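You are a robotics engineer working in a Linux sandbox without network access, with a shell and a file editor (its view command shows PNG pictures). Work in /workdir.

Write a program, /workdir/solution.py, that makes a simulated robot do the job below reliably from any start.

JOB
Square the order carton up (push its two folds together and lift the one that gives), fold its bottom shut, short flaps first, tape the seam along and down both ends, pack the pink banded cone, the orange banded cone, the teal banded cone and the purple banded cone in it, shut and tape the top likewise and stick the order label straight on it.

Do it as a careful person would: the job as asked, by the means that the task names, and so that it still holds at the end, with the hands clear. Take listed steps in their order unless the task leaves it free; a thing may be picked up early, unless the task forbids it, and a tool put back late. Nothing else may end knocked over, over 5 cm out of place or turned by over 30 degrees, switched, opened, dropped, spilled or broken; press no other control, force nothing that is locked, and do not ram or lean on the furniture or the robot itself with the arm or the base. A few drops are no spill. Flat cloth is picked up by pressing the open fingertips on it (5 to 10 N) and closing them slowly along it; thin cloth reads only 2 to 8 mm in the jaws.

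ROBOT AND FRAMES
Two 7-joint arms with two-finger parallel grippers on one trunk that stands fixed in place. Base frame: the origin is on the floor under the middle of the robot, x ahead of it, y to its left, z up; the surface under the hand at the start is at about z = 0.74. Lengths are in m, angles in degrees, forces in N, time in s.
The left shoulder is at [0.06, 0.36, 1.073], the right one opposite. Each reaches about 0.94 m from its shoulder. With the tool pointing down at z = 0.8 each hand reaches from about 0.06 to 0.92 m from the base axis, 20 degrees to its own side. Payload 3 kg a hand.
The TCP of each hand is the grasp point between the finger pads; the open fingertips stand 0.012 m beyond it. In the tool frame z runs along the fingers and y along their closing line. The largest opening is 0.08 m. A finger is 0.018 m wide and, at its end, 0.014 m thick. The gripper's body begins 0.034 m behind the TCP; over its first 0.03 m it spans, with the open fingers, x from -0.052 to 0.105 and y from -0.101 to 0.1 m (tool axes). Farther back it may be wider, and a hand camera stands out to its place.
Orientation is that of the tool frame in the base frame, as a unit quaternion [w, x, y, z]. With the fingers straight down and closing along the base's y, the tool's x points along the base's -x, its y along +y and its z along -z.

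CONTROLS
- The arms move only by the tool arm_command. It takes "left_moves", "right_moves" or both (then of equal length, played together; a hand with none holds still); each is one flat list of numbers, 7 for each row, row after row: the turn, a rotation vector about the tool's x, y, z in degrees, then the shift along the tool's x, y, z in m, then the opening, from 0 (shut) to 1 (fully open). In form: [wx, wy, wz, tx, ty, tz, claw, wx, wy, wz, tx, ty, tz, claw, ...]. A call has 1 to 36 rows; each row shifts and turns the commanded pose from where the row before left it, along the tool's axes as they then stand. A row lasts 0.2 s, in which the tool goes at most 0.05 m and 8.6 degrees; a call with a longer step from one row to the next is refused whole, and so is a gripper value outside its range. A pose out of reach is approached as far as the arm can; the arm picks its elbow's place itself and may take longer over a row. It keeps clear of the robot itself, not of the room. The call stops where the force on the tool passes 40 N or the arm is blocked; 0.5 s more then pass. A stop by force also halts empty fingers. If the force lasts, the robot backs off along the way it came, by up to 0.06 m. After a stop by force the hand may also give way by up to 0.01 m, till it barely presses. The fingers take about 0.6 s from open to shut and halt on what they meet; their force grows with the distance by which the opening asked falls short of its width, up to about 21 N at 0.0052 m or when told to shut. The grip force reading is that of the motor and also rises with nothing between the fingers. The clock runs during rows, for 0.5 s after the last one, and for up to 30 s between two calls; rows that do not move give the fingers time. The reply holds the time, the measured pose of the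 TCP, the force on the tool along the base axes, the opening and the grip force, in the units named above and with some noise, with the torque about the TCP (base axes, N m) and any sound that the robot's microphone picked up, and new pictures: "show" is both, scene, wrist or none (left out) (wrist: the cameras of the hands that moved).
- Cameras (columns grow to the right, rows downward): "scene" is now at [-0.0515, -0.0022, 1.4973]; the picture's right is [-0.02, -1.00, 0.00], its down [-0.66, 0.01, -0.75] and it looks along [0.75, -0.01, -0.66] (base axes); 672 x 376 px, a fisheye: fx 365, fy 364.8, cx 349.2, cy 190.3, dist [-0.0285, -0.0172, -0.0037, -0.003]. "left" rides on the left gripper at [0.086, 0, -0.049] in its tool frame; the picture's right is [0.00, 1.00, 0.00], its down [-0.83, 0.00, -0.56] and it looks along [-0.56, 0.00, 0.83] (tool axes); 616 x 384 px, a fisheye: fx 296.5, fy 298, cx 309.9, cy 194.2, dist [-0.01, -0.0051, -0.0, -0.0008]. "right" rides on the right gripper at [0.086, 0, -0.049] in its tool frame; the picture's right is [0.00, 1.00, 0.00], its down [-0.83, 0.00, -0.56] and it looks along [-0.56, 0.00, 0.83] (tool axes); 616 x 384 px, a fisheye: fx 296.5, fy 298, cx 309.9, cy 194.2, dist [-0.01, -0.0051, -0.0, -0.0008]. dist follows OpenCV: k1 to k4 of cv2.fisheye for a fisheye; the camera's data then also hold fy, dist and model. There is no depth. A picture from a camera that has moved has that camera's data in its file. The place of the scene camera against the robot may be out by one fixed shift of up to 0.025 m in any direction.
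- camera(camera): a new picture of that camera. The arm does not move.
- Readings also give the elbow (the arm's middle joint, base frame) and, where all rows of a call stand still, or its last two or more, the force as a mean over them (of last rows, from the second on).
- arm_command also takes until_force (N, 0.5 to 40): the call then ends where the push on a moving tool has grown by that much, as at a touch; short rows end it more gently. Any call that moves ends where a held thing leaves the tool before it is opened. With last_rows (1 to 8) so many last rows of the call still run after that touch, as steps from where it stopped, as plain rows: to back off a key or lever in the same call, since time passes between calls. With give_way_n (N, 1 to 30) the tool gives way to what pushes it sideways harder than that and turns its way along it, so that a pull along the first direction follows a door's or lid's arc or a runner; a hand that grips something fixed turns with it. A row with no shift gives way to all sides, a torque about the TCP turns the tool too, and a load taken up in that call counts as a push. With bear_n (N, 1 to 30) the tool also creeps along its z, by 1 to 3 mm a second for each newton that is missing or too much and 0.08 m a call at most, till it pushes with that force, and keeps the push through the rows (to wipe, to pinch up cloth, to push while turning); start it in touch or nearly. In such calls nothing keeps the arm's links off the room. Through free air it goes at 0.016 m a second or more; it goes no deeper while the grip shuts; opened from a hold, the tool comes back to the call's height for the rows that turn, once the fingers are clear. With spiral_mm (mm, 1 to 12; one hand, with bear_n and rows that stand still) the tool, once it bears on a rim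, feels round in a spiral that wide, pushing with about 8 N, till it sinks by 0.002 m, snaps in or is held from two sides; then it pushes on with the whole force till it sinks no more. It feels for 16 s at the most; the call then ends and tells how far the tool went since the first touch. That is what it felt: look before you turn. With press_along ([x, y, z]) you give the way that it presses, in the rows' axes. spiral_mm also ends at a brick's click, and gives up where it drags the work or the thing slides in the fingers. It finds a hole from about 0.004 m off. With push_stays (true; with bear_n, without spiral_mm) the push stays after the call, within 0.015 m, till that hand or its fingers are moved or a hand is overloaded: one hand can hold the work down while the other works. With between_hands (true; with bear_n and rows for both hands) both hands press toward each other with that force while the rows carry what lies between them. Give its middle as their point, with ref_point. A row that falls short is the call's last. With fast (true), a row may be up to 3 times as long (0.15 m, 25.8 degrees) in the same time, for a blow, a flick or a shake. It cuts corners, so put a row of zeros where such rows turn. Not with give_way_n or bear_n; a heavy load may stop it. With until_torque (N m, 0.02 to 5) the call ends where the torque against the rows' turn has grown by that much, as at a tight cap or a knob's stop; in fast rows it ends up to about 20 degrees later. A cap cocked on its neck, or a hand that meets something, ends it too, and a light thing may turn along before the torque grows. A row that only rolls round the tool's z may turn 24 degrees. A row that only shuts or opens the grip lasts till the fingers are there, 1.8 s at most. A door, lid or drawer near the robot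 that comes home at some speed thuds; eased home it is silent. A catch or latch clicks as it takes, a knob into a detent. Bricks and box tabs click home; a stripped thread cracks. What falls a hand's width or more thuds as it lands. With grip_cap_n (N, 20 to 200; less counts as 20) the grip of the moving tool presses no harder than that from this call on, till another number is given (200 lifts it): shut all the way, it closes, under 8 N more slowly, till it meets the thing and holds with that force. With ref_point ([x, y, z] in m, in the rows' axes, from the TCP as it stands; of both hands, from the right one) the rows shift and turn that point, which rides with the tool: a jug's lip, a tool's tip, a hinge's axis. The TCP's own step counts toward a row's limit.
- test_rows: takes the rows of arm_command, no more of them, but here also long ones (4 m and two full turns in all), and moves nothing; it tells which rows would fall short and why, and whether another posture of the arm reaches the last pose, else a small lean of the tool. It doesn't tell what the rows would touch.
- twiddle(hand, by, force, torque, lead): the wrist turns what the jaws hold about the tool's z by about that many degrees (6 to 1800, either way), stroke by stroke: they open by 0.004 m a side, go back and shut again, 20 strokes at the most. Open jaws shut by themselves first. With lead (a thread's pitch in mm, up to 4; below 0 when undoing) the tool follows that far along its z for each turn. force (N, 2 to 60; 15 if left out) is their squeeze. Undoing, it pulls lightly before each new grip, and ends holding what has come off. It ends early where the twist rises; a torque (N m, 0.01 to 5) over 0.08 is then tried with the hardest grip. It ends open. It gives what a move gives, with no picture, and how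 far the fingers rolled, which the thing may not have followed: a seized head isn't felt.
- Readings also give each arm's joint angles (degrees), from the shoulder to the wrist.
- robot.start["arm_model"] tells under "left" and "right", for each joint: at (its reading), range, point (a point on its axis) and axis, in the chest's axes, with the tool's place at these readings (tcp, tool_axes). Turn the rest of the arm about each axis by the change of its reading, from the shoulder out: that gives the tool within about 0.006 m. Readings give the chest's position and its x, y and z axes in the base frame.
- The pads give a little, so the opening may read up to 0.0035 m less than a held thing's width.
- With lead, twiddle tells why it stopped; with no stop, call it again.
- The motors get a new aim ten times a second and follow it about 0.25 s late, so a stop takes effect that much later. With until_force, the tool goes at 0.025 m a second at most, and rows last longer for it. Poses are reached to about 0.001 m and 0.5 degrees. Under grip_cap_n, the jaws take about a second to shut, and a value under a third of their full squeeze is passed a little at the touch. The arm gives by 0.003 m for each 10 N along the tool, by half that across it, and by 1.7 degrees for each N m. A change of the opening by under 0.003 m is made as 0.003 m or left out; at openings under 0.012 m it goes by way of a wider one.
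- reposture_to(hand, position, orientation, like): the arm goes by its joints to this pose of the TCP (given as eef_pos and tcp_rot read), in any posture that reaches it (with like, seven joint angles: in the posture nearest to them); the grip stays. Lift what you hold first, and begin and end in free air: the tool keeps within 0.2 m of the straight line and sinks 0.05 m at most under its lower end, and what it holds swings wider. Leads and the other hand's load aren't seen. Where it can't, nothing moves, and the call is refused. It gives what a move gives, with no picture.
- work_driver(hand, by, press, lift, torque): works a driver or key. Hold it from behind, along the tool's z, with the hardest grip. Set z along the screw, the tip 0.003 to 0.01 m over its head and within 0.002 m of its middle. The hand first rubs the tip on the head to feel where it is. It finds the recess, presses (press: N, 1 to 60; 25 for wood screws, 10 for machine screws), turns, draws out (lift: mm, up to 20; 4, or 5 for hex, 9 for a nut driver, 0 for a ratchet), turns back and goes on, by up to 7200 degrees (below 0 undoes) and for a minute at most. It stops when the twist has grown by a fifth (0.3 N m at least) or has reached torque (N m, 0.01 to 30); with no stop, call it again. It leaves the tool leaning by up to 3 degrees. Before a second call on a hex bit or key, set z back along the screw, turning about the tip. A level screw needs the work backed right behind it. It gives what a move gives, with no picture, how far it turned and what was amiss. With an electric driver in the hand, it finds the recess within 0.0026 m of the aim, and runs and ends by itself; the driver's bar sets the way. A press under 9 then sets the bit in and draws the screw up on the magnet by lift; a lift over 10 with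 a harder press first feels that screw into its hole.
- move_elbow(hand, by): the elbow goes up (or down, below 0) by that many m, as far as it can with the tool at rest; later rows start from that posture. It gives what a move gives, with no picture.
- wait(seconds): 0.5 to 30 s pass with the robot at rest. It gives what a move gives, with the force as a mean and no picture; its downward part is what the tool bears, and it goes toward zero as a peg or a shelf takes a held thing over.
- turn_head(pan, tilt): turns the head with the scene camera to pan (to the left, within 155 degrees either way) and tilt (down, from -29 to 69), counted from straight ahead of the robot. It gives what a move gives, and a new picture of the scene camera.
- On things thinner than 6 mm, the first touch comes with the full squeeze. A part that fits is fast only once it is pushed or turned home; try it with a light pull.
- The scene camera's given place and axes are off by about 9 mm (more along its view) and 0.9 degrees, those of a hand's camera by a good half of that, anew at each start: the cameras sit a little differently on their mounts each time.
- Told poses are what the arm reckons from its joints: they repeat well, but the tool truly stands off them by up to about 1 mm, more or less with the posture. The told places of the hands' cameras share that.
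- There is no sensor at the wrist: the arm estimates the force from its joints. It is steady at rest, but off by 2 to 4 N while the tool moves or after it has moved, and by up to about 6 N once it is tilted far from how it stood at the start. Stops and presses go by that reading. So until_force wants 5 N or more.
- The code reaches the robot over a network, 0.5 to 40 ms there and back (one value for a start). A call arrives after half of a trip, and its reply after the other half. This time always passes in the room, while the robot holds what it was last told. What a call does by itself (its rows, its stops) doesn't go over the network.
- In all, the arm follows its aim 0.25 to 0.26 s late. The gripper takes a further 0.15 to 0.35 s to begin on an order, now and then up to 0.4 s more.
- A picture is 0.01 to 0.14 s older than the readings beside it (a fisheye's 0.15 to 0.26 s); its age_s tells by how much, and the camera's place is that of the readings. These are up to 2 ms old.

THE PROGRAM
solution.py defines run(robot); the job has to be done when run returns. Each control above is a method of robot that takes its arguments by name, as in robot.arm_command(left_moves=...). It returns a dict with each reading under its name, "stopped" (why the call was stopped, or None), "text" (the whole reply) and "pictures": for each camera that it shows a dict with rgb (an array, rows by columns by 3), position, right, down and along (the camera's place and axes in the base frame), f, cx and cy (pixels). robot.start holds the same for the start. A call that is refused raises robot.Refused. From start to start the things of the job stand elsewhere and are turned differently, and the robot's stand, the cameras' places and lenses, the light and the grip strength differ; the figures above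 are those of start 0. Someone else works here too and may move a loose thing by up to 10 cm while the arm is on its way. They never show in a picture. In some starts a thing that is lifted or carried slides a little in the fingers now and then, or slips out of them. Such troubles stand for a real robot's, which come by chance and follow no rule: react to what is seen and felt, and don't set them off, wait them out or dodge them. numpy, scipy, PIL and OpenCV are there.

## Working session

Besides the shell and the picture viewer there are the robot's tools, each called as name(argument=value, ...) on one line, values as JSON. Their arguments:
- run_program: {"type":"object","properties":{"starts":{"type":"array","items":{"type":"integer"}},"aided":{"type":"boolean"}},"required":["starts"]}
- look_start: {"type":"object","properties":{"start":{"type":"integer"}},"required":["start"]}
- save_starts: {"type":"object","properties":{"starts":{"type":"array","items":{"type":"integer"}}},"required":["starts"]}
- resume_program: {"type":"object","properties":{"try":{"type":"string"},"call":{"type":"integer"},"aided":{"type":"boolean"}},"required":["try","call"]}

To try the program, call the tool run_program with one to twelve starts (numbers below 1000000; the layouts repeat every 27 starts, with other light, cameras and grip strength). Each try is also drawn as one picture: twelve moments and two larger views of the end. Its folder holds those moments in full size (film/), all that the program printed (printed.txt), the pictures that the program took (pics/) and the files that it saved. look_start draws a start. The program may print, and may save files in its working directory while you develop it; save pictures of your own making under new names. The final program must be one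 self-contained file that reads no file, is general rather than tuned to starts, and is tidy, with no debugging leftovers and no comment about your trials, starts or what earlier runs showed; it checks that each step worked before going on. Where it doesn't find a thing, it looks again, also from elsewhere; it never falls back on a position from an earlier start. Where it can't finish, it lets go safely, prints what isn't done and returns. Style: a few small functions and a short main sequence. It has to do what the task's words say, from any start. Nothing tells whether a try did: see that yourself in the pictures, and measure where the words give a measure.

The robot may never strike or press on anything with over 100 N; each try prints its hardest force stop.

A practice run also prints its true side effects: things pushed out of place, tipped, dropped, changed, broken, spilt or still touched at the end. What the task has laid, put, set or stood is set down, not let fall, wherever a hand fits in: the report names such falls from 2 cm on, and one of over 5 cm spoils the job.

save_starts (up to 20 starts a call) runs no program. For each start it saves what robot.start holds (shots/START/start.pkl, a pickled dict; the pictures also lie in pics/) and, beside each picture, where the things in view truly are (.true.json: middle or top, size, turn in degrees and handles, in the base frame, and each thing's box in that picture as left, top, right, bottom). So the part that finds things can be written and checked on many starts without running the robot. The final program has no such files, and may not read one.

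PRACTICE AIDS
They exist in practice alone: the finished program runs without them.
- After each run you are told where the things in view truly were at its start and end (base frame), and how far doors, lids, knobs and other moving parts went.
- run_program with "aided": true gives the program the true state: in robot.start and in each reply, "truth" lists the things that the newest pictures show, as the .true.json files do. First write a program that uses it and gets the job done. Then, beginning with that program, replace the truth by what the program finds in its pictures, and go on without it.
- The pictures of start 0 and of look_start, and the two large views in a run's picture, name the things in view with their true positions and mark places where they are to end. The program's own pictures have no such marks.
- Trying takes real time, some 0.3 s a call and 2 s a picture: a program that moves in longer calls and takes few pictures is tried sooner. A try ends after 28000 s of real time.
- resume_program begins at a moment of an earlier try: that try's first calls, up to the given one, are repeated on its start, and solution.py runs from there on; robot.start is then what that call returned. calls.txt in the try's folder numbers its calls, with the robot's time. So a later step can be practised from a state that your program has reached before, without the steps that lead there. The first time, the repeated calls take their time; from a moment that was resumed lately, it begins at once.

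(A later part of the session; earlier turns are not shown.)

```bash
cd /workdir && cat src/c_room.py
```

```text
# ---------------------------------------------------------------- the room

CONES = ("pink", "orange", "teal", "purple")
SEARCH = {"edge": (table_shape, (0.42, 0, 0), (0.18, 0, 0)), "leaflet": (leaflet_shape, (0.85, 0.1, 0), (0.22, 0.3, 25)),
          "gun": (gun_shape(1), (0.72, 0.3, 0), (0.25, 0.3, 40)), "label": (label_shape, (0.68, -0.1, 0), (0.27, 0.4, 45)),
          "carton": (lambda _: lying_shape(2), (0.6, 0.1, 0), (0.25, 0.3, 45)),
          **{colour: (cone_shape(colour), (0.6, -0.1, 0), (0.35, 0.65, 0)) for colour in CONES}}
# Boxes (s, s, t, t, z, z) to keep out of; those that end under the table's top count only for the carton's footprint.
BLOCKS = {"edge": [(-1, -0.045, -2, 2, -1, -0.04)], "leaflet": [(0, 0.3, -0.21, 0.21, -1, 0.268)],
          "gun": [(-0.295, -0.15, 0.01, 0.06, -1, 0.046), (-0.16, -0.05, 0.004, 0.114, -1, 0.058),
                  (-0.06, 0.012, -0.012, 0.04, -1, 0.058)],
          "label": [(-0.034, 0.086, -0.059, 0.059, -1, 0.076), (-0.057, 0, -0.038, 0.038, 0.065, 0.076),
                    (-0.057, 0, -0.038, 0.038, -1, -0.04)],
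          "open carton": [(-0.11, 0.11, -0.08, 0.08, -1, 0.123), (-0.135, 0.135, -0.14, 0.14, 0.135, 0.195)],
          "lost cone": [(-0.03, 0.03, -0.03, 0.03, -1, 0.04)],
          **{colour: [(-0.021, 0.021, -0.021, 0.021, -1, 0.095)] for colour in CONES}}
# The room that a hand needs to take a thing from beside the carton; for a cone, the more the better.
LANES = {"gun": [(-0.215, -0.15, -0.075, 0.14, -1, -0.04)], "label": [(-0.2, -0.04, -0.11, 0.06, -1, -0.04)],
         "lost cone": [(-half, half, -half, half, -1, -0.06) for half in np.arange(0.07, 0.2, 0.025)]}
PALM = np.vstack([lattice((-0.024, 0.024), np.linspace(-0.1, 0.1, 7), -0.034), lattice([-0.052], (-0.035, 0, 0.035), -0.045),
                  lattice((0.055, 0.086), (-0.025, 0.025), -0.049), lattice([0.105], (-0.025, 0.025), -0.067),
                  ring(-0.13 * Z, 0.05, 6), ring(-0.22 * Z, 0.06, 6)])


def clear_fit(fit):
    return fit.sharpness > 0.33 and fit.cover > (0.35 if fit.sharpness > 0.6 else 0.5)


def hand_points(claw=0.9):
    return np.vstack([lattice((-0.01, 0.01), vec(-1, 1) * (0.02 + 0.04 * claw), TIP), PALM])


def swept(paths, body=hand_points()):
    return np.vstack([point + body @ axes.T for path in paths.values() for point, axes in path])


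class Room:
    """Where each thing was last seen, and the search for places with room to work."""

    def __init__(self, bot):
        self.bot, self.spots, self.pictures, self.angle, self.gun_place = bot, {}, [], 0, None

    def survey(self, shift):
        """Takes pictures of the whole table, from three sides with each hand; the first ones also calibrate the cameras."""
        bot, views, shots = self.bot, {}, []
        for hand, side in SIDE.items():
            eyes = [((0.43, 0.25, 1.27), (0.64, 0.22), X), ((0.55, 0.42, 1.2), (0.58, 0.15), -Y * side),
                    ((0.5, 0.12, 1.16), (0.62, 0.32), X * 0.6 + Y * side * 0.8)]
            views[hand] = [view_pose((vec(*eye) + shift) * [1, side, 1], (vec(*target, TABLE) + shift) * [1, side, 1], down)
                           for eye, target, down in (eyes if side > 0 else [eyes[0], eyes[2], eyes[1]])]
        bot.fly(views, claw=1)
        for poses in zip(*views.values()):
            bot.move(dict(zip(views, poses)))
            shots += [(hand, bot.picture(hand).data) for hand in SIDE]
        if not self.spots:
            calibrate(bot, shots)
        self.pictures = [Picture(data, bot.mount[hand], bot.white[hand]) for hand, data in shots]

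    def surveys(self, what):
        """Surveys, each from other places, to be left once what is looked for is found."""
        for shift in (vec(0, 0, 0), vec(0.08, 0.1, 0), vec(-0.04, 0.05, 0.03)):
            yield self.survey(shift)
        raise Failed(what + " could not be found")

    def find_all(self):
        for _ in self.surveys("some of the things"):
            fits = {name: locate(self.pictures, *search) for name, search in SEARCH.items() if name not in self.spots}
            self.spots.update({name: fit.spot for name, fit in fits.items() if clear_fit(fit)})
            if len(self.spots) == len(SEARCH):
                self.gun_place = self.spots["gun"]
                return

    def blotches(self, colour, what):
        """For each survey that shows the colour, where on the table most of it is."""
        grid = level_grid(TABLE + 0.03, 0.01, ys=(-0.9, 0.6))
        for _ in self.surveys(what):
            seen = blur(sum(np.sqrt(blur(np.nan_to_num(picture.sample(grid, colour)), 1.5)) for picture in self.pictures), 1)
            if seen.max() > 1.2:
                yield Spot(*grid.reshape(-1, 3)[seen.argmax(), :2])

    def search_cone(self, colour):
        return next(self.blotches(colour, "the %s cone" % colour))

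    def search_gun(self):
        """Looks all over the table for the gun that was lost, and tells on which side it lies."""
        for blotch in self.blotches("red", "the tape gun"):
            fits = {side: locate(self.pictures, gun_shape(side), blotch, (0.28, 0.28, 180)) for side in (1, -1)}
            side = max(fits, key=lambda side: fits[side].cover + fits[side].sharpness)
            if clear_fit(fits[side]):
                self.spots["gun"] = fits[side].spot
                return side

    def overhead(self, spot, height):
        """Two pictures of a spot from above with the right hand."""
        views = [view_pose(spot.at(z=height) + Y * aside, spot.at() - Y * 0.03, -Y) for aside in (-0.05, 0.05)]
        self.bot.fly({"right": views})
        pictures = [self.bot.picture("right")]
        self.bot.move({"right": views[1]})
        return pictures + [self.bot.picture("right")]

    def look(self, name, shape, angles=(90, 90), hands=SIDE, reach=0.13):
        """Finds a thing anew about where it should be, from other sides too if it isn't plain to see."""
        guess, pictures = self.spots[name], []
        for back, aside in ((0.08, 0.22), (0.0, 0.3), (0.18, 0.16)):
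            self.bot.fly({hand: view_pose(vec(guess.x - back, np.clip(guess.y + aside * SIDE[hand], -0.55, 0.55), 1.25),
                                          vec(guess.x + 0.06, guess.y, 0.85), X) for hand in hands})
            pictures += [self.bot.picture(hand) for hand in hands]
            fit = len(pictures) > 1 and locate(pictures, shape, guess, (reach, reach, 40), angles)
            if fit and clear_fit(fit):
                self.spots[name], self.pictures, self.angle = fit.spot, pictures, fit.angle
                return fit
        raise Failed("the " + name + " is not to be seen as it should be")

    def approach(self, name, shape, hand, hover):
        """Takes the hand to hover(spot) over a thing and follows it till it is seen to stay there."""
        for _ in range(5):
            spot = self.spots[name]
            self.bot.move({hand: hover(spot)})
            fit = locate([self.bot.picture(hand)], shape, spot, (0.12, 0.12, 0 if name in CONES else 30))
            if not clear_fit(fit):
                self.look(name, shape, hands=[hand], reach=0.25)
                self.bot.fly({hand: hover(self.spots[name])})
                continue
            self.spots[name] = fit.spot
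            if fit.spot.near(spot, 0.008, 4):
                return fit.spot
        raise Failed("the " + name + " doesn't stay in sight")

    def gaps(self, points, without=(), lane=None):
        """For each block that stands on the table, how near the points (last axis but one) come to it."""
        gaps = []
        for name, blocks in BLOCKS.items():
            if name in self.spots and name not in without:
                s, t, z = np.moveaxis(self.spots[name].local(points).astype(np.float32), -1, 0)
                if name == "leaflet":
                    s = s - LEAFLET_SLOPE * np.maximum(z, 0)
                gaps += [reduce(np.maximum, (s0 - s, s - s1, t0 - t, t - t1, z0 - z, z - z1)).min(-1)
                         for s0, s1, t0, t1, z0, z1 in (blocks + LANES[name] if name == lane else blocks)]
        return np.array(gaps)

    def crowding(self, tries, body, without=(), lane=None):
        """How tight it is for the body's points at each try: about 1 where something touches."""
        return np.exp(np.minimum(-self.gaps(spread_out(body, tries), without, lane) / 0.009, 5)).sum(0)

    def strain(self, tries, paths):
        """How near the paths at each try come to the arms' reach, near or far, or to the other shoulder: about 1 at the limit."""
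        cost = 0
        for hand, path in paths.items():
            tips, wrists = (spread_out(np.array([point - back * axes[:, 2] for point, axes in path]), tries)
                            for back in (0, 0.207))
            shoulder = self.bot.arms[hand].points[1]
            arms, fingers = wrists - shoulder, (tips - wrists) / 0.207
            reach = np.hypot((arms * fingers).sum(-1), np.linalg.norm(np.cross(arms, fingers), axis=-1) - 0.088)
            across = np.linalg.norm(wrists[..., :2] - shoulder[:2] * [1, -1], axis=-1)
            beyond = np.max([0.222 - reach, reach - 0.725, 0.17 - wrists[..., 0], 0.215 - across], (0, 2))
            cost += np.exp(np.minimum(beyond / 0.015, 5))
        return cost

    def tightness(self, pose, colour, claw=0.9):
        """How hard it is for the right hand to come down to a pose on the cone of that colour: about 1 at the limit."""
        descent = swept({"right": [raised(pose, up) for up in np.arange(0, 0.15, 0.01)]}, hand_points(claw))
        gap = self.gaps(descent, [colour, "edge"]).min()
        ends = {"right": [(pose[0] * [1, 1, 0] + Z * z, pose[1]) for z in (pose[0][2] - TABLE, 0.19)]}
        wrist_stop = rot(Z, 62) @ unit((pose[0] - self.bot.arms["right"].points[1]) * [1, 1, 0])
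        twist = np.exp((pose[1][:, 0] @ wrist_stop - 0.8) / 0.06)
        return round(np.exp(-min(gap, 0.02) / 0.009) + self.strain(np.zeros((1, 4)), ends)[0] + twist, 1)

    def plan(self, need, wish):
        """The spot near the wished one that best meets a need, and the cost of any spot."""
        body = np.unique(np.round(np.vstack([need.body, swept(need.paths)]) / 0.004), axis=0) * 0.004

        def cost(tries):
            total = self.crowding(tries, body, CONES, need.takes) + self.strain(tries, need.paths)
            total += 0.3 * ((tries[:, 2] - np.mean(need.yaws)) / np.ptp(need.yaws) * 2) ** 4
            return total + np.linalg.norm((tries[:, :3] - wish[:3]) / [0.5, 0.5, 150], axis=1)

        low, high = vec(0.38, -0.2, need.yaws[0], 0), vec(0.7, need.leftmost, need.yaws[1], 0)
        best = anneal(lambda tries, _: -cost(tries), low, high, 4000)
        return Spot(*best[:3]), lambda spot: cost(vec(*spot[:3], 0)[None])[0]

    def route(self, body, start, goal):
        """Spots on the way from start to goal, bent so that the body slides clear of everything."""
        line, parts = np.array(between(start, goal, 10))[:, None], np.linspace(0.1, 1, 10)[:, None, None]

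        def ways(bends):
            return line + 4 * parts * (1 - parts) * bends

        def score(bends, _):
            tight = self.crowding(ways(bends).reshape(-1, 4), body).reshape(10, -1).mean(0)
            return -tight - np.linalg.norm(bends / [0.5, 0.5, 150, 1], axis=1)

        return [Spot(*way[0]) for way in ways(anneal(score, -vec(0.1, 0.1, 20, 0), vec(0.1, 0.1, 20, 0), 500))]
```

```bash
cd /workdir && cat src/d_paths.py
```

```text
# ---------------------------------------------------------------- paths, each in the frame of the thing it works on

def slanted(way, degrees, x):
    """The tool's axes with the fingers along a level way, dipped by that much."""
    return frame(way * cos(degrees) - Z * sin(degrees), x)


def footprint(points):
    """Points all over a carton with these corners, below the table's top so that its edge counts too."""
    inner = [point * part for point in points for part in (0, 0.5)]
    return np.vstack(outline(*points, points[0], piece=0.09) + inner) * [1, 1, 0] - 0.05 * Z


def drag_paths(up):
    """Shut fingertips on both ends of the flat carton."""
    return pair(tip_pose(vec(0, 0.15, 0.014 + up), rot(X, 8) @ frame(-Z, Y)))


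def fold_paths(angle, gap):
    """Fingertips against the folds of the lying carton that is opened by the angle.

    The fingers lean so that the left ones push only the lower sheet and the right ones only the upper.
    The left hand gives way as the rising wall meets its palm."""
    def tip(side, t, z, lean):
        axes = rot(X, lean) @ frame(-Z, Y * side)
        return [tip_pose(vec(0, side * (t + gap), z) + 0.009 * axes[:, 0], axes)]

    palm = max(0, 0.034 - 0.055 * cos(angle) / sin(angle))
    height = 0.15 * sin(angle) + np.interp(angle, (10, 30, 55, 86), (0.002, -0.004, -0.005, -0.007))
    return {"left": tip(1, 0.183 + palm, 0.002 + palm / 2, -6),
            "right": tip(-1, 0.033 + 0.15 * cos(angle) + 0.008 * sin(angle), height, np.interp(angle, (12, 45), (-8, 0)))}


def pinch_path(angle, side):
    """The hand of that side on its way to the upper bottom flap of the lying carton."""
    point, axes = vec(-0.117, 0.12 - 0.15 * cos(angle), 0.012 + 0.15 * sin(angle)), slanted(X, 35, Y * side) @ rot(Y, 15)
    ready = point - 0.05 * axes[:, 2], axes
    return [raised(ready, 0.06), ready, (point, axes)]


def stand_path(angle, side):
    point, axes = pinch_path(angle, side)[-1]
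    pivot = vec(0.135, point[1], 0)
    return [(pivot + rot(Y, turn) @ (point - pivot) - X * 0.2 * turn / 90 + Z * min(0.015, turn / 1000),
             rot(Y, turn * 55 / 90) @ axes) for turn in np.linspace(7.5, 90, 12)]


def diagonal(angle):
    """Half the standing carton's diagonal between its first folds, and its turn from the long walls."""
    corner = corners(angle, 0)[0]
    return np.linalg.norm(corner), np.degrees(np.arctan2(corner[1], corner[0]))


def corner_pose(angle, gap=0.0):
    """Shut fingertips on a fold of the standing carton, whose diagonal lies along t."""
    return tip_pose(vec(0, diagonal(angle)[0] + 0.002 + gap, 0.16), slanted(-Y, 12, Z))


def clasp(height, gap, roll=0.0, dip=7):
    """Fingertips on both long walls, nearly level so that their pads bear, with the hands rolled about t."""
    return {hand: [tip_pose(vec(0, (0.08 + gap) * side, height), rot(Y, roll) @ slanted(-Y * side, dip * cos(roll), Z))]
            for hand, side in SIDE.items()}


def high_clasp(top, gap):
    """Just under the shut carton's top and toward its near end, to keep the hands off the things beside it."""
    return Spot(-0.04, 0, 0, 0).paths(clasp(top - 0.013, gap, dip=13))


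def flap_pose(hinge, out, angle, radius, axes, face, gap=0.0, finger=0):
    """Fingertips on the outer (face 1) or inner (-1) side of a flap that is folded inward by that angle."""
    along, normal = Z * cos(angle) - out * sin(angle), (out * cos(angle) + Z * sin(angle)) * face
    gap += 0.002 + 0.009 * abs(normal @ axes[:, 0]) + 0.007 * abs(normal @ axes[:, 1])
    if face > 0:
        lean = np.degrees(np.arcsin(-axes[:, 2] @ out))
        gap += (FLAP - radius) * np.tan(np.radians(max(0, -angle - lean)))
    return tip_pose(hinge + radius * along + gap * normal + finger * 0.047 * axes[:, 1] * np.sign(axes[:, 1] @ out), axes)


def short_pose(top, angle, face, gap=0.0):
    axes = rot(Y, 5) @ frame(-Z, Y * cos(20) + X * sin(20))
    radius = np.interp(angle, (0, 90, 170), (0.058, 0.04, 0.033))
    return flap_pose(vec(0.107, 0, top - 0.004), X, angle, radius, axes, face, gap, finger=1)


def long_pose(top, angle, face, gap=0.0):
    axes = slanted(-Y, 27 if face > 0 else 75, Y)
    return flap_pose(vec(0, 0.077, top), Y, angle, np.interp(angle, (0, 30, 90), (0.058, 0.043, 0.038)), axes, face, gap)


def flap_grip(top, angle, gap=0.0):
    """The jaws round the right long flap, which is folded inward by that angle."""
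    along = Z * cos(angle) + Y * sin(angle)
    return vec(0, -0.077, top) + (0.057 + gap) * along, frame(-along, -X)


def pin_pose(top, s, t, heading, lean, up):
    """Fingertips on the shut flaps, pointing toward the heading."""
    way = rot(Z, heading) @ X
    return tip_pose(vec(s, t, top + 0.002 + 0.009 * sin(lean) + up), slanted(way, 90 - lean, -way))


ROLLER = vec(0.184, 0.034, 0)    # the tape gun's roller, from the grasp on its handle
HUB = vec(0.0772, -0.027, -0.0246)    # and the middle of its roll's upper face
PRYING = 0.00035                 # the jaws open by this for each degree that the handle is twisted between them
WAY_IN = [(0.03, 0.06, 0, 0.14), (-0.06, 0.04, 0, 0.04), (-0.135, 0.03, -3), (-0.135, -0.05, -3)]
NEAR_END = [(-0.12, -depth, -3) for depth in (0.05, 0.03, 0.01)]    # the roller's places and leans on the end walls
FAR_END = [(0.12, -depth, 58) for depth in (0.012, 0.031, 0.05)]
DROOP = 14                       # the gun's weight turns it in the jaws, by up to twice this
GUN = np.vstack([ring(ROLLER + Z * z, 0.012, 4) for z in (-0.03, 0.03)]
                + [ring(vec(0.077, -0.026, z), 0.056) for z in (-0.03, 0.03)]
                + [lattice((-0.11, -0.06), (-0.012, 0.012), 0)]) @ rot(Y, DROOP)


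def roller_pose(top, s, z, lean, t=0.0, slide=0.0, droop=DROOP, pry=0.0):
    """The left hand with the gun's roller at s along the seam and z over it, the handle leaning forward.

    The gun has slid along the jaws, drooped between them and pried them apart by the last three."""
    axes = rot(Y, lean) @ frame(-Y, -Z)
    return vec(s, t, top + z) - axes @ (ROLLER + X * slide), axes @ rot(Z, pry) @ rot(Y, droop)


def handle_pose(up=0.0, ahead=0.0, lean=8):
    """The left hand round the lying gun's handle, leaning back so that its camera can see the roll."""
    return vec(ahead - 0.182, 0.033, 0.03 + up), frame(-Z, X) @ rot(Y, lean)


def fallen_pose(dip, skew=0, side=1, s=0.0225):
    """The hand round a lying cone at s along it, with its camera toward the tip (side 1) or the foot (-1)."""
    return vec(s, 0, 0.018), rot(Z, skew) @ slanted(-X, dip, X * side)


# With a lying cone: the poses to take it and to put it down by, the jaws' opening, and whether that stands it up.
Way = namedtuple("Way", "hold last claw stands")


def fallen_ways():
    righting = [Way(fallen_pose(dip, skew), (Z * 0.07, rot(Y, -95) @ fallen_pose(dip)[1]), 0.85, True)
                for dip, skew in product((70, 82), (0, -25, 25))]
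    askew = [Way(fallen_pose(dip, skew, side), fallen_pose(dip, 0, side), 0.85, False)
             for skew, dip, side in product((0, -25, 25, -42, 42), (85, 68, 100), (1, -1))]
    narrow = [Way(*[fallen_pose(dip, 0, side, s)] * 2, 0.57 - 2.4 * s, False)
              for s, dip, side in product((0.0225, 0, -0.022), (85, 68, 100), (1, -1))]
    return righting + askew + narrow


def packing_poses(s, t):
    """The axes to take a cone with, and the pose that stands it there with the hand clear of the walls."""
    axes, lean = rot(X, 333 * t - 5) @ frame(-Z, -Y), rot(Y, -7 * np.sign(s))
    return axes, (vec(s, t, 0.008) + lean @ Z * 0.086, lean @ axes)


LABEL_LINE = -0.037              # the label's place across the top, to the right of the seam


def label_pose(point, dip):
    return point, slanted(X, dip, -Y) @ rot(Y, 15)


def lay_path():
    """The label's near end, as the label is rolled down beside the seam."""
    steps = [(0.057 - 0.106 * cos(slope), 0.106 * sin(slope), dip) for slope, dip in ((44, 35), (36, 35), (28, 38), (20, 42))]
    return [label_pose(vec(s, LABEL_LINE, UPRIGHT + 0.002 + z), dip) for s, z, dip in steps + [(-0.043, 0.03, 48)]]


def peel_path():
    """Draws the lower finger out from under the laid label, whose glue sticks to it."""
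    steps = (-0.055, 0.036, 52), (-0.075, 0.042, 55), (-0.1, 0.062, 55)
    return [label_pose(vec(s, LABEL_LINE, UPRIGHT + z), dip) for s, z, dip in steps]


def dab_pose(s, up=0.0):
    """The left fingertips on the label, leaning away from the right hand."""
    return pin_pose(UPRIGHT, s, LABEL_LINE, -120, 30, up + 0.002)


# What a step wants room for, how the carton may be turned for it, what is to be taken from beside the carton,
# and how far to the left the carton may stand.
Need = namedtuple("Need", "paths body yaws takes leftmost", defaults=(None, 0.21))
BOX = footprint(corners(90, 0))
FLAT = np.vstack(rectangle((-0.135, 0.135), (-0.183, 0.183), 0) + [lattice((-0.07, 0, 0.07), np.linspace(-0.12, 0.12, 5), 0)])
STANDING = Spot(0, 0.03, 0, 0).paths({"right": pinch_path(29, -1) + stand_path(29, -1)[::4]})    # opening moves it to the left
OPENING = Need(joined(fold_paths(2, 0.01), fold_paths(86, 0), STANDING),
               np.vstack([FLAT, lattice((-0.11, 0.09), (-0.07, 0.17), -0.05), vec(-0.02, -0.19, -0.05)]), (-50, 28))
LABELLING = Need(joined({"right": lay_path(), "left": [dab_pose(0.04)]}, high_clasp(UPRIGHT, 0.025)), BOX, (-15, 25), "label")
LIFTING = Need(joined(*[clasp(height, gap, -180) for height, gap in ((0.155, 0.025), (0.117, 0.025), (0.117, 0))]),
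               BOX, (-12, 20))
MAKING_WAY = Need({"right": [flap_grip(UPRIGHT, -50)]}, np.vstack([BOX, *lattice((-0.135, 0.135), (-0.135, 0.135), 0.18)]),
                  (-20, 30), "lost cone", 0.34)
LOWERING = Need(joined(clasp(0.08, 0.025), clasp(0.08, 0)), BOX, (-12, 20))


def sealing(top):
    first = 0 if top == INVERTED else -55
    gun = {"left": [roller_pose(top, *place) for place in (*WAY_IN[::3], (-0.1, 0.01, 12))]
           + [roller_pose(top, 0.125, -0.05, 58, droop=droop) for droop in (DROOP, 2 * DROOP)]}
    flaps = pair(raised(short_pose(top, first / 2, 1, 0.012), 0.035), long_pose(top, first, 1, 0.015))
    return Need(joined(gun, flaps), np.vstack([BOX, swept(gun, GUN)]), (-4, 24), "gun")


SQUARING_TURN = 15               # the carton is turned to the right by this much while it is squared


def squaring():
    """In the frame that has the squared carton's diagonal along t."""
    start, square = Spot(0, 0, SQUARING_TURN, 0), Spot(0, 0, 90 - diagonal(90)[1], 0)
    thin, wide = (Spot(0, 0, 90 - diagonal(angle)[1], 0).place(footprint(corners(angle, 0))) for angle in (22, 125))
    paths = joined(start.paths(pair(corner_pose(22, 0.04))), pair(corner_pose(80, 0.04)),
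                   square.paths(pair(raised(short_pose(INVERTED, 0, 1, 0.012), 0.035), short_pose(INVERTED, 170, 1))))
    body = np.vstack([start.place(thin), start.place(wide) + 0.06 * Z, wide + 0.06 * Z, square.place(BOX)])
    return Need(paths, body, (-35, -10))
```

```bash
cd /workdir && cat src/b_see.py
```

```text
# ---------------------------------------------------------------- pictures

HUES = {"pink": (14, 11, 0.3), "orange": (-34, 11, 0.5), "teal": (182, 35, 0.15), "purple": (48, 24, 0.14),
        "red": (-7, 11, 0.4), "tape": (-60, 12, 0.55), "card": (-62, 9, 0.3), "wood": (-46, 9, 0.15)}
WOOD = vec(4.88, 4.67, 4.44)     # log of the table's colour in neutral light
FINGER_ROW = 292                 # the fingers hide what is below this row of a hand's picture


def blur(image, width):
    return cv2.GaussianBlur(np.asarray(image, np.float32), (0, 0), width)


def level_grid(z, step, xs=(0.25, 1.0), ys=(-0.75, 0.7)):
    x, y = np.meshgrid(np.arange(*xs, step), np.arange(*ys, step), indexing="ij")
    return np.stack([x, y, np.full_like(x, z)], -1)


class Picture:
    """A fisheye picture; mount is the camera's true turn and shift from its told place, white its colour cast."""

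    def __init__(self, data, mount, white):
        self.data, self.masks, self.slopes = data, {}, {}
        self.colour = (np.log(np.asarray(data["rgb"], np.float32)[:FINGER_ROW] + 4) - white).astype(np.float32)
        axes = np.array([data["right"], data["down"], data["along"]], float).T
        self.eye = np.array(data["position"]) + axes @ mount[3:]
        self.axes = axes @ Rotation.from_rotvec(mount[:3]).as_matrix()

    def pixels(self, points):
        seen = ((np.asarray(points) - self.eye) @ self.axes).astype(np.float32)
        radius = np.hypot(seen[..., :1], seen[..., 1:2]) + 1e-9
        angle = np.minimum(np.arctan2(radius, seen[..., 2:]), 1.5)
        stretch = np.polyval(np.float32([*self.data["dist"][::-1], 1]), angle * angle)
        focal, centre = np.float32([[self.data["f"], self.data["fy"]], [self.data["cx"], self.data["cy"]]])
        return centre + focal * seen[..., :2] * (angle * stretch / radius)

    @staticmethod
    def read(image, pixels):
        """The image's values at the pixels; nan where it shows nothing of the room."""
        flat = np.resize(pixels, (pixels.size // 2000 + 1, 1000, 2))
        values = cv2.remap(image, flat, None, cv2.INTER_LINEAR, borderValue=[np.nan] * 4)
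        return values.reshape(flat.size // 2, -1)[:pixels.size // 2].reshape(pixels.shape[:-1] + image.shape[2:])

    def sample(self, points, name=None):
        return self.read(self.colour if name is None else self.mask(name), self.pixels(points))

    def mask(self, name):
        if name not in self.masks:
            red, green, blue = cv2.split(blur(self.colour, 0.8))
            depth, hue = cv2.cartToPolar(red - green, blue - green, angleInDegrees=True)
            if name in HUES:
                middle, width, least = HUES[name]
                mask = (np.abs((hue - middle + 180) % 360 - 180) < width) & (depth > least)
            else:
                mask = (depth < 0.2) & (green > WOOD[1] + 0.25 if name == "white" else green < WOOD[1] + 0.25)
            self.masks[name] = blur(mask, 0.8)
        return self.masks[name]

    def contrast(self, lines, width):
        """How strong an edge lies along each line (points on the last axis but one), from 0 to 1."""
        if width not in self.slopes:
            image = np.dstack([self.colour, 0.4 * self.mask("card")])
            self.slopes = {width: [slope * width for slope in np.gradient(blur(image, width), axis=(1, 0))]}
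        pixels = self.pixels(lines)
        along, middles = np.diff(pixels, axis=-2), (pixels[..., 1:, :] + pixels[..., :-1, :]) / 2
        along /= np.linalg.norm(along, axis=-1, keepdims=True) + 1e-6
        rightward, downward = (self.read(slope, middles) for slope in self.slopes[width])
        strength = np.linalg.norm((rightward * along[..., 1:] - downward * along[..., :1]).mean(-2), axis=-1)
        return strength / (strength + 0.1)


def grain(picture, grid, width):
    """The table's grain on the grid, how it changes with the camera's mount, and where it is seen."""
    rays, grey = grid - picture.eye, np.nan_to_num(picture.sample(grid).mean(-1))
    wood = (-rays[..., 2] > 0.6 * np.linalg.norm(rays, axis=-1)) & (np.abs(grey - WOOD.mean()) < 0.55)
    wood &= blur(np.nan_to_num(picture.sample(grid, "wood")), 1) > 0.5
    wood = ndimage.binary_erosion(wood, iterations=3)
    fine = [blur(grey * wood, w) / (blur(wood, w) + 1e-6) for w in (width, 3 * width)]
    slope = np.stack(np.gradient(fine[0] - fine[1], grid[1, 0, 0] - grid[0, 0, 0]), -1)
    pull = np.dstack([slope, -(slope * rays[..., :2]).sum(-1) / rays[..., 2]])
    change = -np.dstack([np.cross(rays, pull) @ picture.axes, pull @ picture.axes])
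    return fine[0] - fine[1], change, wood & (blur(wood, 1.5 * width) > 0.9)


def calibrate(bot, shots):
    """Finds the hand cameras' colour casts and true mounts from the table in the shots (hand, camera's data)."""
    hands, prior = list(SIDE), np.tile([1 / 0.008] * 3 + [1 / 0.005] * 3, 2) ** 2
    for hand in hands:
        table = level_grid(TABLE, 0.01, (0.45, 0.8), (-0.7, 0.5))
        colours = [Picture(data, np.zeros(6), 0).sample(table) for owner, data in shots if owner == hand]
        bot.white[hand] = np.nanmedian(colours, (0, 1, 2)) - WOOD
    for step, width in [(0.006, 1.5)] * 4 + [(0.004, 1.0)] * 5 + [(0.003, 0.8)] * 5:
        grid = level_grid(TABLE, step)
        maps = [(hands.index(hand), *grain(Picture(data, bot.mount[hand], bot.white[hand]), grid, width))
                for hand, data in shots]
        mounts = np.concatenate([bot.mount[hand] for hand in hands])
        normal, side = np.diag(prior), -prior * mounts
        for (a, fine_a, change_a, seen_a), (b, fine_b, change_b, seen_b) in combinations(maps, 2):
            both = seen_a & seen_b
            error, jacobian = (fine_a - fine_b)[both], np.zeros((both.sum(), 12))
            jacobian[:, 6 * a:6 * a + 6] += change_a[both]
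            jacobian[:, 6 * b:6 * b + 6] -= change_b[both]
            weight = 0.02 / (0.012 ** 2 + error ** 2)
            normal, side = normal + jacobian.T * weight @ jacobian, side - jacobian.T @ (weight * error)
        bot.mount.update(zip(hands, (mounts + 1.6 * np.linalg.solve(normal, side)).reshape(2, 6)))


# ---------------------------------------------------------------- shapes

FLAP, LEAFLET_SLOPE = 0.075, 0.51
UPRIGHT, INVERTED = 0.123, 0.197               # height of the upper flaps' hinges, either way up
Shape = namedtuple("Shape", "patches lines")   # points of each colour, and edges, in a thing's own frame
Fit = namedtuple("Fit", "spot angle cover sharpness")


def anneal(score, low, high, count):
    """The best (x, y, yaw, angle) between low and high by score(tries, size), where size shrinks from 1."""
    random = np.random.default_rng(1)
    tries = random.uniform(low, high, (count, 4))
    for size in 0.72 ** np.arange(13):
        scores = np.concatenate([score(batch, size) for batch in np.array_split(tries, len(tries) // 250 + 1)])
        best = tries[np.argsort(-scores)[:int(4 + 50 * size)]]
        steps = random.normal(size=(420, 4)) * [0.012, 0.012, 8, 12] * size
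        tries = np.vstack([best, np.clip(np.resize(best, steps.shape) + steps, low, high)])
        tries[-80:, 3] = random.uniform(low[3], high[3], 80)
    return best[0]


def spread_out(points, tries):
    """Points of a thing's own frame at each of the tries."""
    turns = Rotation.from_euler("z", -tries[:, 2:3], degrees=True).as_matrix()
    return (points @ turns + np.insert(tries[:, None, :2], 2, TABLE, -1)).astype(np.float32)


def match(pictures, shapes, tries, width):
    """Score, colour cover and edge sharpness of tries of a shape that is given at the angles 0, 90 and 180."""
    along, across = cos(tries[:, 3]), sin(tries[:, 3])
    weights = np.column_stack([1 + along - across, 2 * across, 1 - along - across]) / 2

    def placed(parts):
        points = (weights @ np.reshape(parts, (3, -1))).reshape(len(tries), -1, 3)
        return spread_out(points, tries).reshape((len(tries),) + np.shape(parts)[1:])

    def tally(values, even):
        seen = (~np.isnan(values)).sum((0, 2))
        return np.nansum(values - even, (0, 2)) / values.shape[2], np.nansum(values, (0, 2)) / np.maximum(seen, 1)

    patches = {name: placed([shape.patches[name] for shape in shapes]) for name in shapes[0].patches}
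    score, cover = np.mean([tally(np.array([picture.sample(points, name) for picture in pictures]), 0.25)
                            for name, points in patches.items()], 0)
    if not width:
        return score, cover, 0 * cover
    lines = placed([shape.lines for shape in shapes])
    edge, sharpness = tally(np.array([picture.contrast(lines, width) for picture in pictures]), 0.2)
    return score * min(1, width ** 2 / 4) + 2 * edge, cover, sharpness


def locate(pictures, shape, guess, spread, angles=(0, 0)):
    """Where shape(angle) best fits the pictures, within spread (x, y, yaw) of the guess."""
    shapes, guess = [shape(angle) for angle in (0, 90, 180)], vec(*guess[:3])

    def search(reach, coarse):
        def score(tries, size):
            size *= coarse
            by_colour = size == 1 and all(spread[:2])
            return match(pictures, shapes, tries, 0 if by_colour else 4 if size > 0.3 else 2 if size > 0.1 else 1)[0]

        low, high = vec(*guess - reach, angles[0]), vec(*guess + reach, angles[1])
        return anneal(score, low, high, int(np.clip(np.prod((high - low) / [0.02, 0.02, 20, 30] + 1), 1500, 9000)))

    found = np.array([search(spread, 1), search(np.minimum(spread, (0.015, 0.015, 5)), 0.2)])
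    _, cover, sharpness, *best = max(np.column_stack([*match(pictures, shapes, found, 1), found]).tolist())
    return Fit(Spot(*best[:3]), best[3], cover, sharpness)


def outline(*corners, piece=0.04):
    """A run of straight edges, cut into lines of four points."""
    lines = []
    for a, b in zip(corners, corners[1:]):
        knots = np.linspace(a, b, max(1, round(np.linalg.norm(np.subtract(a, b)) / piece)) + 1)
        lines += [np.linspace(p, q, 4) for p, q in zip(knots, knots[1:])]
    return lines


def ring(centre, radius, count=8):
    angles = np.arange(count)[:, None] * 360 / count
    return centre + radius * (X * cos(angles) + Y * sin(angles))


def circle(centre, radius):
    points = ring(centre, radius, 18)
    return [np.roll(points, -n, 0)[:4] for n in range(0, 18, 3)]


def lattice(xs, ys, z):
    return [vec(x, y, z) for x in xs for y in ys]


def rectangle(xs, ys, z):
    return outline(*[vec(xs[i], ys[j], z) for i, j in ((0, 0), (1, 0), (1, 1), (0, 1), (0, 0))])


def cone_shape(colour):
    yarn = np.vstack([ring(Z * 0.084, 0.013), ring(Z * 0.07, 0.014), ring(Z * 0.008, 0.018)])
    return lambda _: Shape({colour: yarn}, circle(Z * 0.085, 0.0165) + circle(Z * 0.095, 0.004))


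def fallen_shape(colour):
    """A cone on its side, from its middle, with the tip toward s."""
    def arc(s, most=60):
        radius = 0.0192 - 0.097 * s
        return [vec(s, radius * sin(angle), 0.018 - 0.087 * s + radius * cos(angle)) for angle in np.linspace(-most, most, 4)]

    sides = [line for end in (0, 3) for line in outline(arc(-0.038, 90)[end], arc(0.036, 90)[end], piece=0.025)]
    yarn = [point for s in (-0.034, -0.02, 0.017, 0.031) for point in arc(s)]
    return lambda _: Shape({colour: yarn, "white": arc(-0.001, 40)}, sides + [arc(-0.0115), arc(0.0085)])


def gun_shape(side):
    """The tape gun lying with its roll up (side 1), from the middle of its roller, or turned over about its handle (-1)."""
    hub, top = vec(-0.105, 0.033 + 0.0258 * side, 0.055), 0.042 if side > 0 else 0.031
    core, rims = ring(hub, 0.028), circle(hub, 0.038) + circle(hub, 0.0535)
    if side < 0:
        core, rims = core[5:], [line for line in rims if line[:, 1].mean() < hub[1]]
    return lambda _: Shape({"red": [*core, *lattice(np.linspace(-0.27, -0.18, 4), (0.027, 0.039), top - 0.002)]},
                           rims + rectangle((-0.292, -0.166), (0.022, 0.044), top))


def label_shape(_):
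    """The label on its feeder."""
    white = lattice((-0.05, -0.038, 0, 0.025, 0.05), (-0.032, 0.032), 0.075)
    slate = lattice((-0.015, 0.02, 0.05), (-0.049, 0.049), 0.075) + lattice([0.07], (-0.04, 0, 0.04), 0.075)
    return Shape({"white": white, "slate": slate}, rectangle((-0.057, 0.057), (-0.038, 0.038), 0.075))


def leaflet_shape(_):
    """The standing leaflet's face, from the middle of its foot."""
    def face(t, height):
        return vec(LEAFLET_SLOPE * height, t, height)
    white = [face(t, 0.006) for t in np.linspace(-0.2, 0.2, 9)] + [face(t, h) for t in (-0.2, 0.2) for h in (0.05, 0.1, 0.15)]
    table = lattice([-0.012], np.linspace(-0.2, 0.2, 9), 0) + lattice([0], (-0.225, 0.225), 0)
    return Shape({"white": white, "wood": table},
                 outline(face(-0.21, 0.2), face(-0.21, 0), face(0.21, 0), face(0.21, 0.2)))


def table_shape(_):
    """The table's front edge."""
    return Shape({"wood": lattice((0.01, 0.03, 0.06), np.linspace(-0.7, 0.45, 12), 0)},
                 outline(-0.7 * Y, 0.45 * Y, piece=0.06))


def lying_shape(angle):
    """The carton on its long wall, opened by that angle, from the middle of its flat outline."""
    left = vec(0, 0.182, 0.003)
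    ridge = left + 0.152 * (Z * sin(angle) - Y * cos(angle)) + Z * 0.004
    right = ridge - Y * 0.212
    card = [a + (b - a) * k + X * s for a, b in ((left, ridge), (ridge, right)) for k in (0.08, 0.5, 0.92)
            for s in (-0.125, -0.04, 0.04, 0.125)]
    rim = [corner + X * s for s, corners in ((0.135, (left, ridge, right)), (-0.135, (right, ridge, left))) for corner in corners]
    return Shape({"card": card}, outline(*rim, rim[0]))


def corners(angle, height, out=0.0):
    """The corners of the standing carton whose walls meet at that angle."""
    across = X * cos(angle) + Y * sin(angle)
    return [X * (0.107 + out) * s + across * (0.077 + out) * t + Z * height for s, t in ((1, 1), (-1, 1), (-1, -1), (1, -1))]


def walls(angle, height):
    """The standing carton's upright folds and its foot."""
    foot = corners(angle, 0, 0.001)
    card = [corner + Z * z for corner in corners(angle, 0, -0.015) for z in (0.02, height / 2, height - 0.02)]
    posts = [line for corner in foot for line in outline(corner, corner + Z * height, piece=0.06)]
    return Shape({"card": card}, outline(*foot, foot[0], piece=0.07) + posts)


def tube_shape(top):
    """The carton on end with its flaps straight up, its walls meeting at the angle."""
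    def shape(angle):
        a, b, c, d = corners(angle, top + FLAP)
        card, lines = walls(angle, top)
        for start, end, lower in ((a, b, 0), (b, c, 0.004), (c, d, 0), (d, a, 0.004)):
            lines = lines + outline(start * 0.98 + end * 0.02 - Z * lower, end * 0.98 + start * 0.02 - Z * lower, piece=0.1)
        return Shape(card, lines)
    return shape


def flaps_shape(top, out):
    """The squared carton with its short (out is X) or long (out is Y) upper flaps folded inward by the angle."""
    def shape(angle):
        (card, lines), rim = walls(90, top), corners(90, top + 0.001, 0.001)
        lines = lines + outline(*rim, rim[0], piece=0.07)
        for way in (out, -out):
            hinge = way * [0.107, 0.077, 0] + Z * (top - 0.004 * abs(way[0]))
            along, flap = np.cross(Z, way) * [0.104, 0.073, 0], FLAP * (Z * cos(angle) - way * sin(angle))
            lines = lines + outline(hinge + along + flap, hinge - along + flap, piece=0.025)
        return Shape(card, lines)
    return shape


def shut_shape(top):
    """The carton with its upper flaps shut."""
    card, lines = walls(90, top)
    rim = corners(90, top + 0.001, 0.001)
    return lambda _: Shape(card, lines + outline(*rim, rim[0]))


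def stuck_shape(_):
    """The label on the carton's top."""
    white = lattice((-0.05, -0.038, 0, 0.025, 0.05), (-0.032, 0.032), UPRIGHT + 0.003)
    return Shape({"white": white}, rectangle((-0.057, 0.057), (-0.038, 0.038), UPRIGHT + 0.003))
```

```bash
cd /workdir && cat src/a_core.py
```

```text
"""Squares up the order carton, tapes its bottom, packs four cones, tapes its top and labels it."""
import re
from collections import namedtuple
from contextlib import suppress
from functools import reduce
from itertools import combinations, product

import cv2
import numpy as np
from scipy import ndimage
from scipy.spatial.transform import Rotation

X, Y, Z = np.eye(3)
SIDE = {"left": 1, "right": -1}
TABLE = 0.74
CRUISE = 1.13                    # a hand at this height clears everything on the table
TIP = 0.012                      # the fingertips stand this far beyond the TCP
LENS = np.array([0.086, 0, -0.049])
LENS_AXES = np.array([[0, -0.8268, -0.5625], [1, 0, 0], [0, -0.5625, 0.8268]])


class Failed(Exception):
    """A step could not be done."""


# ---------------------------------------------------------------- geometry

def vec(*values):
    return np.array(values, float)


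def unit(v):
    return np.asarray(v, float) / np.linalg.norm(v)


def sin(degrees):
    return np.sin(np.radians(degrees))


def cos(degrees):
    return np.cos(np.radians(degrees))


def rot(axis, degrees):
    return Rotation.from_rotvec(unit(axis) * np.radians(degrees)).as_matrix()


def frame(z, x):
    """The tool's axes with the fingers along z and the camera's side toward x."""
    z = unit(z)
    x = unit(x - z * np.dot(x, z))
    return np.column_stack([x, np.cross(z, x), z])


def tip_pose(point, axes):
    return point - TIP * axes[:, 2], axes


def raised(pose, by):
    return pose[0] + Z * by, pose[1]


def pair(*poses):
    """A path of the left hand about a thing's middle, with the right hand opposite."""
    half = rot(Z, 180)
    return {"left": list(poses), "right": [(half @ point, half @ axes) for point, axes in poses]}


def above(paths, by):
    """The first pose of each path, raised."""
    return {hand: [raised(path[0], by)] for hand, path in paths.items()}


def joined(*parts):
    return {hand: [pose for part in parts for pose in part.get(hand, [])] for hand in SIDE
            if any(hand in part for part in parts)}


def view_pose(eye, target, down):
    """The tool's pose that has its camera at eye, looking at target."""
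    along = unit(target - eye)
    down = unit(down - along * np.dot(down, along))
    axes = np.column_stack([np.cross(down, along), down, along]) @ LENS_AXES.T
    return eye - axes @ LENS, frame(axes[:, 2], axes[:, 0])


class Spot(namedtuple("Spot", "x y yaw z", defaults=(0.0, TABLE))):
    """A level frame: s is its forward axis and t the one to its left."""

    @property
    def s(self):
        return vec(cos(self.yaw), sin(self.yaw), 0)

    @property
    def t(self):
        return vec(-sin(self.yaw), cos(self.yaw), 0)

    def at(self, s=0.0, t=0.0, z=0.0):
        return vec(self.x, self.y, self.z + z) + self.s * s + self.t * t

    def place(self, points):
        return self.at() + np.asarray(points) @ np.array([self.s, self.t, Z])

    def local(self, points):
        return (np.asarray(points) - self.at()) @ np.array([self.s, self.t, Z]).T

    def pose(self, pose):
        return self.place(pose[0]), rot(Z, self.yaw) @ pose[1]

    def paths(self, paths):
        return {hand: [self.pose(pose) for pose in path] for hand, path in paths.items()}

    def shifted(self, s=0.0, t=0.0, turn=0.0, z=0.0):
        return Spot(*self.at(s, t)[:2], self.yaw + turn, self.z + z)

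    def toward(self, other, part):
        return Spot(*(vec(*self) * (1 - part) + vec(*other) * part))

    def near(self, other, distance, degrees):
        return np.hypot(self.x - other.x, self.y - other.y) < distance and abs(self.yaw - other.yaw) < degrees


def between(start, end, count):
    return [start.toward(end, part) for part in np.linspace(0, 1, count + 1)[1:]]


# ---------------------------------------------------------------- the robot

class Arm:
    """The kinematics of one arm, to choose a posture that lasts through a whole path."""

    def __init__(self, start, hand):
        model, chest = start["arm_model"][hand], np.array(start["chest position"])
        self.home, self.limits = np.array(model["at"]), np.array(model["range"]) + [4, -4]
        self.points, self.axes = np.array(model["point"]) + chest, np.array([unit(a) for a in model["axis"]])
        self.tool = np.array(model["tcp"]) + chest, np.array(model["tool_axes"]).T

    def forward(self, joints):
        turn, shift, points, axes = np.eye(3), np.zeros(3), [], []
        steps = Rotation.from_rotvec(self.axes * np.radians(joints - self.home)[:, None]).as_matrix()
        for axis, point, step in zip(self.axes, self.points, steps):
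            points.append(turn @ point + shift)
            axes.append(turn @ axis)
            turn, shift = turn @ step, shift + turn @ (point - step @ point)
        return turn @ self.tool[0] + shift, turn @ self.tool[1], np.array(points), np.array(axes)

    def inverse(self, pose, joints):
        for _ in range(30):
            tcp, tool, points, axes = self.forward(joints)
            error = np.r_[pose[0] - tcp, 0.3 * Rotation.from_matrix(pose[1] @ tool.T).as_rotvec()]
            jacobian = np.vstack([np.cross(axes, tcp - points).T, 0.3 * axes.T])
            inverse = jacobian.T @ np.linalg.inv(jacobian @ jacobian.T + 1e-4 * np.eye(6))
            elbow_up = vec(0, 0, -0.3 * np.radians(joints[2]), 0, 0, 0, 0)
            step = np.degrees(inverse @ error + (np.eye(7) - inverse @ jacobian) @ elbow_up)
            joints = np.clip(joints + step * min(1, 25 / (np.abs(step).max() + 1e-9)), *self.limits.T)
            if np.abs(step).max() < 0.2:
                break
        return joints, np.linalg.norm(error)

    def posture(self, path):
        """The joint angles at the path's first pose from which the rest is the easiest."""
        choices = []
        for seed in ((10, 15, 0, 115, roll, 60, spin) for roll in (-90, 0, 90) for spin in (-150, -45, 60)):
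            joints = first = self.inverse(path[0], vec(*seed))[0]
            cost = 0
            for pose in path:
                joints, error = self.inverse(pose, joints)
                margin = min((joints - self.limits[:, 0]).min(), (self.limits[:, 1] - joints).min())
                cost += 100 * error + (abs(joints[2]) + abs(joints[4])) / 300 + max(0, 16 - margin) / 30
            choices.append((cost, list(first)))
        return min(choices)[1]


class Bot:
    """The robot, moved by poses (position, axes) in the base frame."""

    def __init__(self, robot):
        self.robot, self.reply, self.heard = robot, robot.start, ""
        self.arms = {hand: Arm(robot.start, hand) for hand in SIDE}
        self.aim = {hand: self.pose(hand) for hand in SIDE}
        self.claw = {hand: min(1.0, self.opening(hand) / 0.08) for hand in SIDE}
        self.mount = {hand: np.zeros(6) for hand in SIDE}
        self.white = {hand: np.zeros(3) for hand in SIDE}
        self.pinning = None      # the hand that has to stay where it is, holding the work

    def pose(self, hand):
        w, *xyz = self.reply[hand + "_tcp_rot"]
        return vec(*self.reply[hand + "_eef_pos"]), Rotation.from_quat([*xyz, w]).as_matrix()

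    def force(self, hand):
        return vec(*self.reply[hand + "_force"])

    def opening(self, hand):
        return self.reply[hand + "_opening"]

    def lag(self, hand):
        """How far the hand stands off its commanded place."""
        return self.pose(hand)[0] - self.aim[hand][0]

    def call(self, control, **arguments):
        self.reply = getattr(self.robot, control)(**arguments)
        self.heard += "".join(line for line in self.reply["text"].splitlines() if line.startswith("heard"))
        return not self.reply["stopped"]

    def rows(self, paths, step, turn):
        """Straight paths cut into rows of equal number: for each hand a list of (row, pose after it)."""
        now, rows = dict(self.aim), {hand: [] for hand in paths}
        for goals in zip(*paths.values()):
            legs = {hand: (goal[0] - now[hand][0], Rotation.from_matrix(now[hand][1].T @ goal[1]).as_rotvec())
                    for hand, goal in zip(paths, goals)}
            count = int(max(max(np.linalg.norm(shift) / step, np.degrees(np.linalg.norm(spin)) / turn)
                            for shift, spin in legs.values()) * 0.999) + 1
            for hand, (shift, spin) in legs.items():
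                for _ in range(count):
                    position, axes = now[hand]
                    now[hand] = position + shift / count, axes @ Rotation.from_rotvec(spin / count).as_matrix()
                    rows[hand].append(([*np.degrees(spin / count), *(axes.T @ shift / count), self.claw[hand]], now[hand]))
        return rows

    def move(self, paths, step=0.045, turn=8, claw=None, again=True, **options):
        """Plays a pose or a list of poses for each hand named; False if that was stopped."""
        paths = {hand: path if isinstance(path, list) else [path] for hand, path in paths.items()}
        if claw is not None:
            self.claw.update(dict.fromkeys(paths, claw))
        rows = self.rows(paths, step, turn)
        moves = {hand + "_moves": [float(v) for row, _ in rows[hand][:36] for v in row] for hand in rows}
        free = self.call("arm_command", **moves, **options)
        short = dict(re.findall(r"(left|right) hand out of reach.*?row (\d+)", self.reply["text"]))
        played = min(map(int, short.values()), default=36)    # a row that falls short ends the call for both hands
        self.aim.update({hand: rows[hand][:played][-1][1] if free and hand not in short else self.pose(hand) for hand in rows})
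        rest = {hand: [pose for _, pose in rows[hand][36:]] for hand in rows}
        if free and any(rest.values()):
            return self.move(rest, step, turn, **options)
        if free and short and again:
            return self.move({hand: path[-1] for hand, path in paths.items()}, step, turn, again=False, **options)
        return free

    def shift(self, shifts, **options):
        return self.move({hand: (self.aim[hand][0] + by, self.aim[hand][1]) for hand, by in shifts.items()}, **options)

    def grip(self, hand, claw):
        self.shift({hand: 0 * Z}, claw=claw)
        return self.opening(hand)

    def clear(self, busy=SIDE):
        """Takes the hands up and out to their own sides, above everything on the table; an idle one goes farther out."""
        self.move({hand: [raised(pose, max(0, CRUISE - pose[0][2])), (self.perch(hand, 0.27 if hand in busy else 0.45), pose[1])]
                   for hand, pose in self.aim.items() if hand != self.pinning})

    @staticmethod
    def perch(hand, aside):
        return vec(0.5, aside * SIDE[hand], 1.18)

    def swing(self, hand, path):
        """Goes by the joints to the path's first pose, in a posture that suits the whole path; False if there is no way."""
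        x, y, z, w = Rotation.from_matrix(path[0][1]).as_quat().tolist()
        with suppress(self.robot.Refused):
            free = self.call("reposture_to", hand=hand, position=path[0][0].tolist(), orientation=[w, x, y, z],
                             like=[float(v) for v in self.arms[hand].posture(path)])
            self.aim[hand] = path[0] if free else self.pose(hand)
            return True
        return False

    def fly(self, paths, claw=None):
        """Goes by way of the perch to the first pose of each path."""
        paths = {hand: path if isinstance(path, list) else [path] for hand, path in paths.items()}
        self.clear(paths)
        for hand, path in paths.items():
            pose = self.perch(hand, 0.27 if len(paths) > 1 else np.clip(path[0][0][1] * SIDE[hand], 0.1, 0.4)), path[0][1]
            if not self.swing(hand, [pose] + path):
                self.swing(hand, [(pose[0], frame(-Z, -X))])
                if not self.swing(hand, [pose] + path):
                    self.move({hand: pose})
        return self.move({hand: path[0] for hand, path in paths.items()}, claw=claw)

    def press(self, ways, force, stiffness, reach):
        """Moves the hands along their ways till they push with that force; False if nothing resists within reach."""
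        def push():
            return np.mean([-self.force(hand) @ way for hand, way in ways.items()])

        free, gone = push(), 0
        while push() - free < force - 1.5:
            step = (force - push() + free) / stiffness
            gone += step
            if gone > reach or not self.shift({hand: way * step for hand, way in ways.items()}, step=0.004):
                return False
        return True

    def picture(self, hand):
        self.call("wait", seconds=0.5)
        data = self.robot.camera(camera=hand)["pictures"][hand]
        return Picture(data, self.mount[hand], self.white[hand])
```

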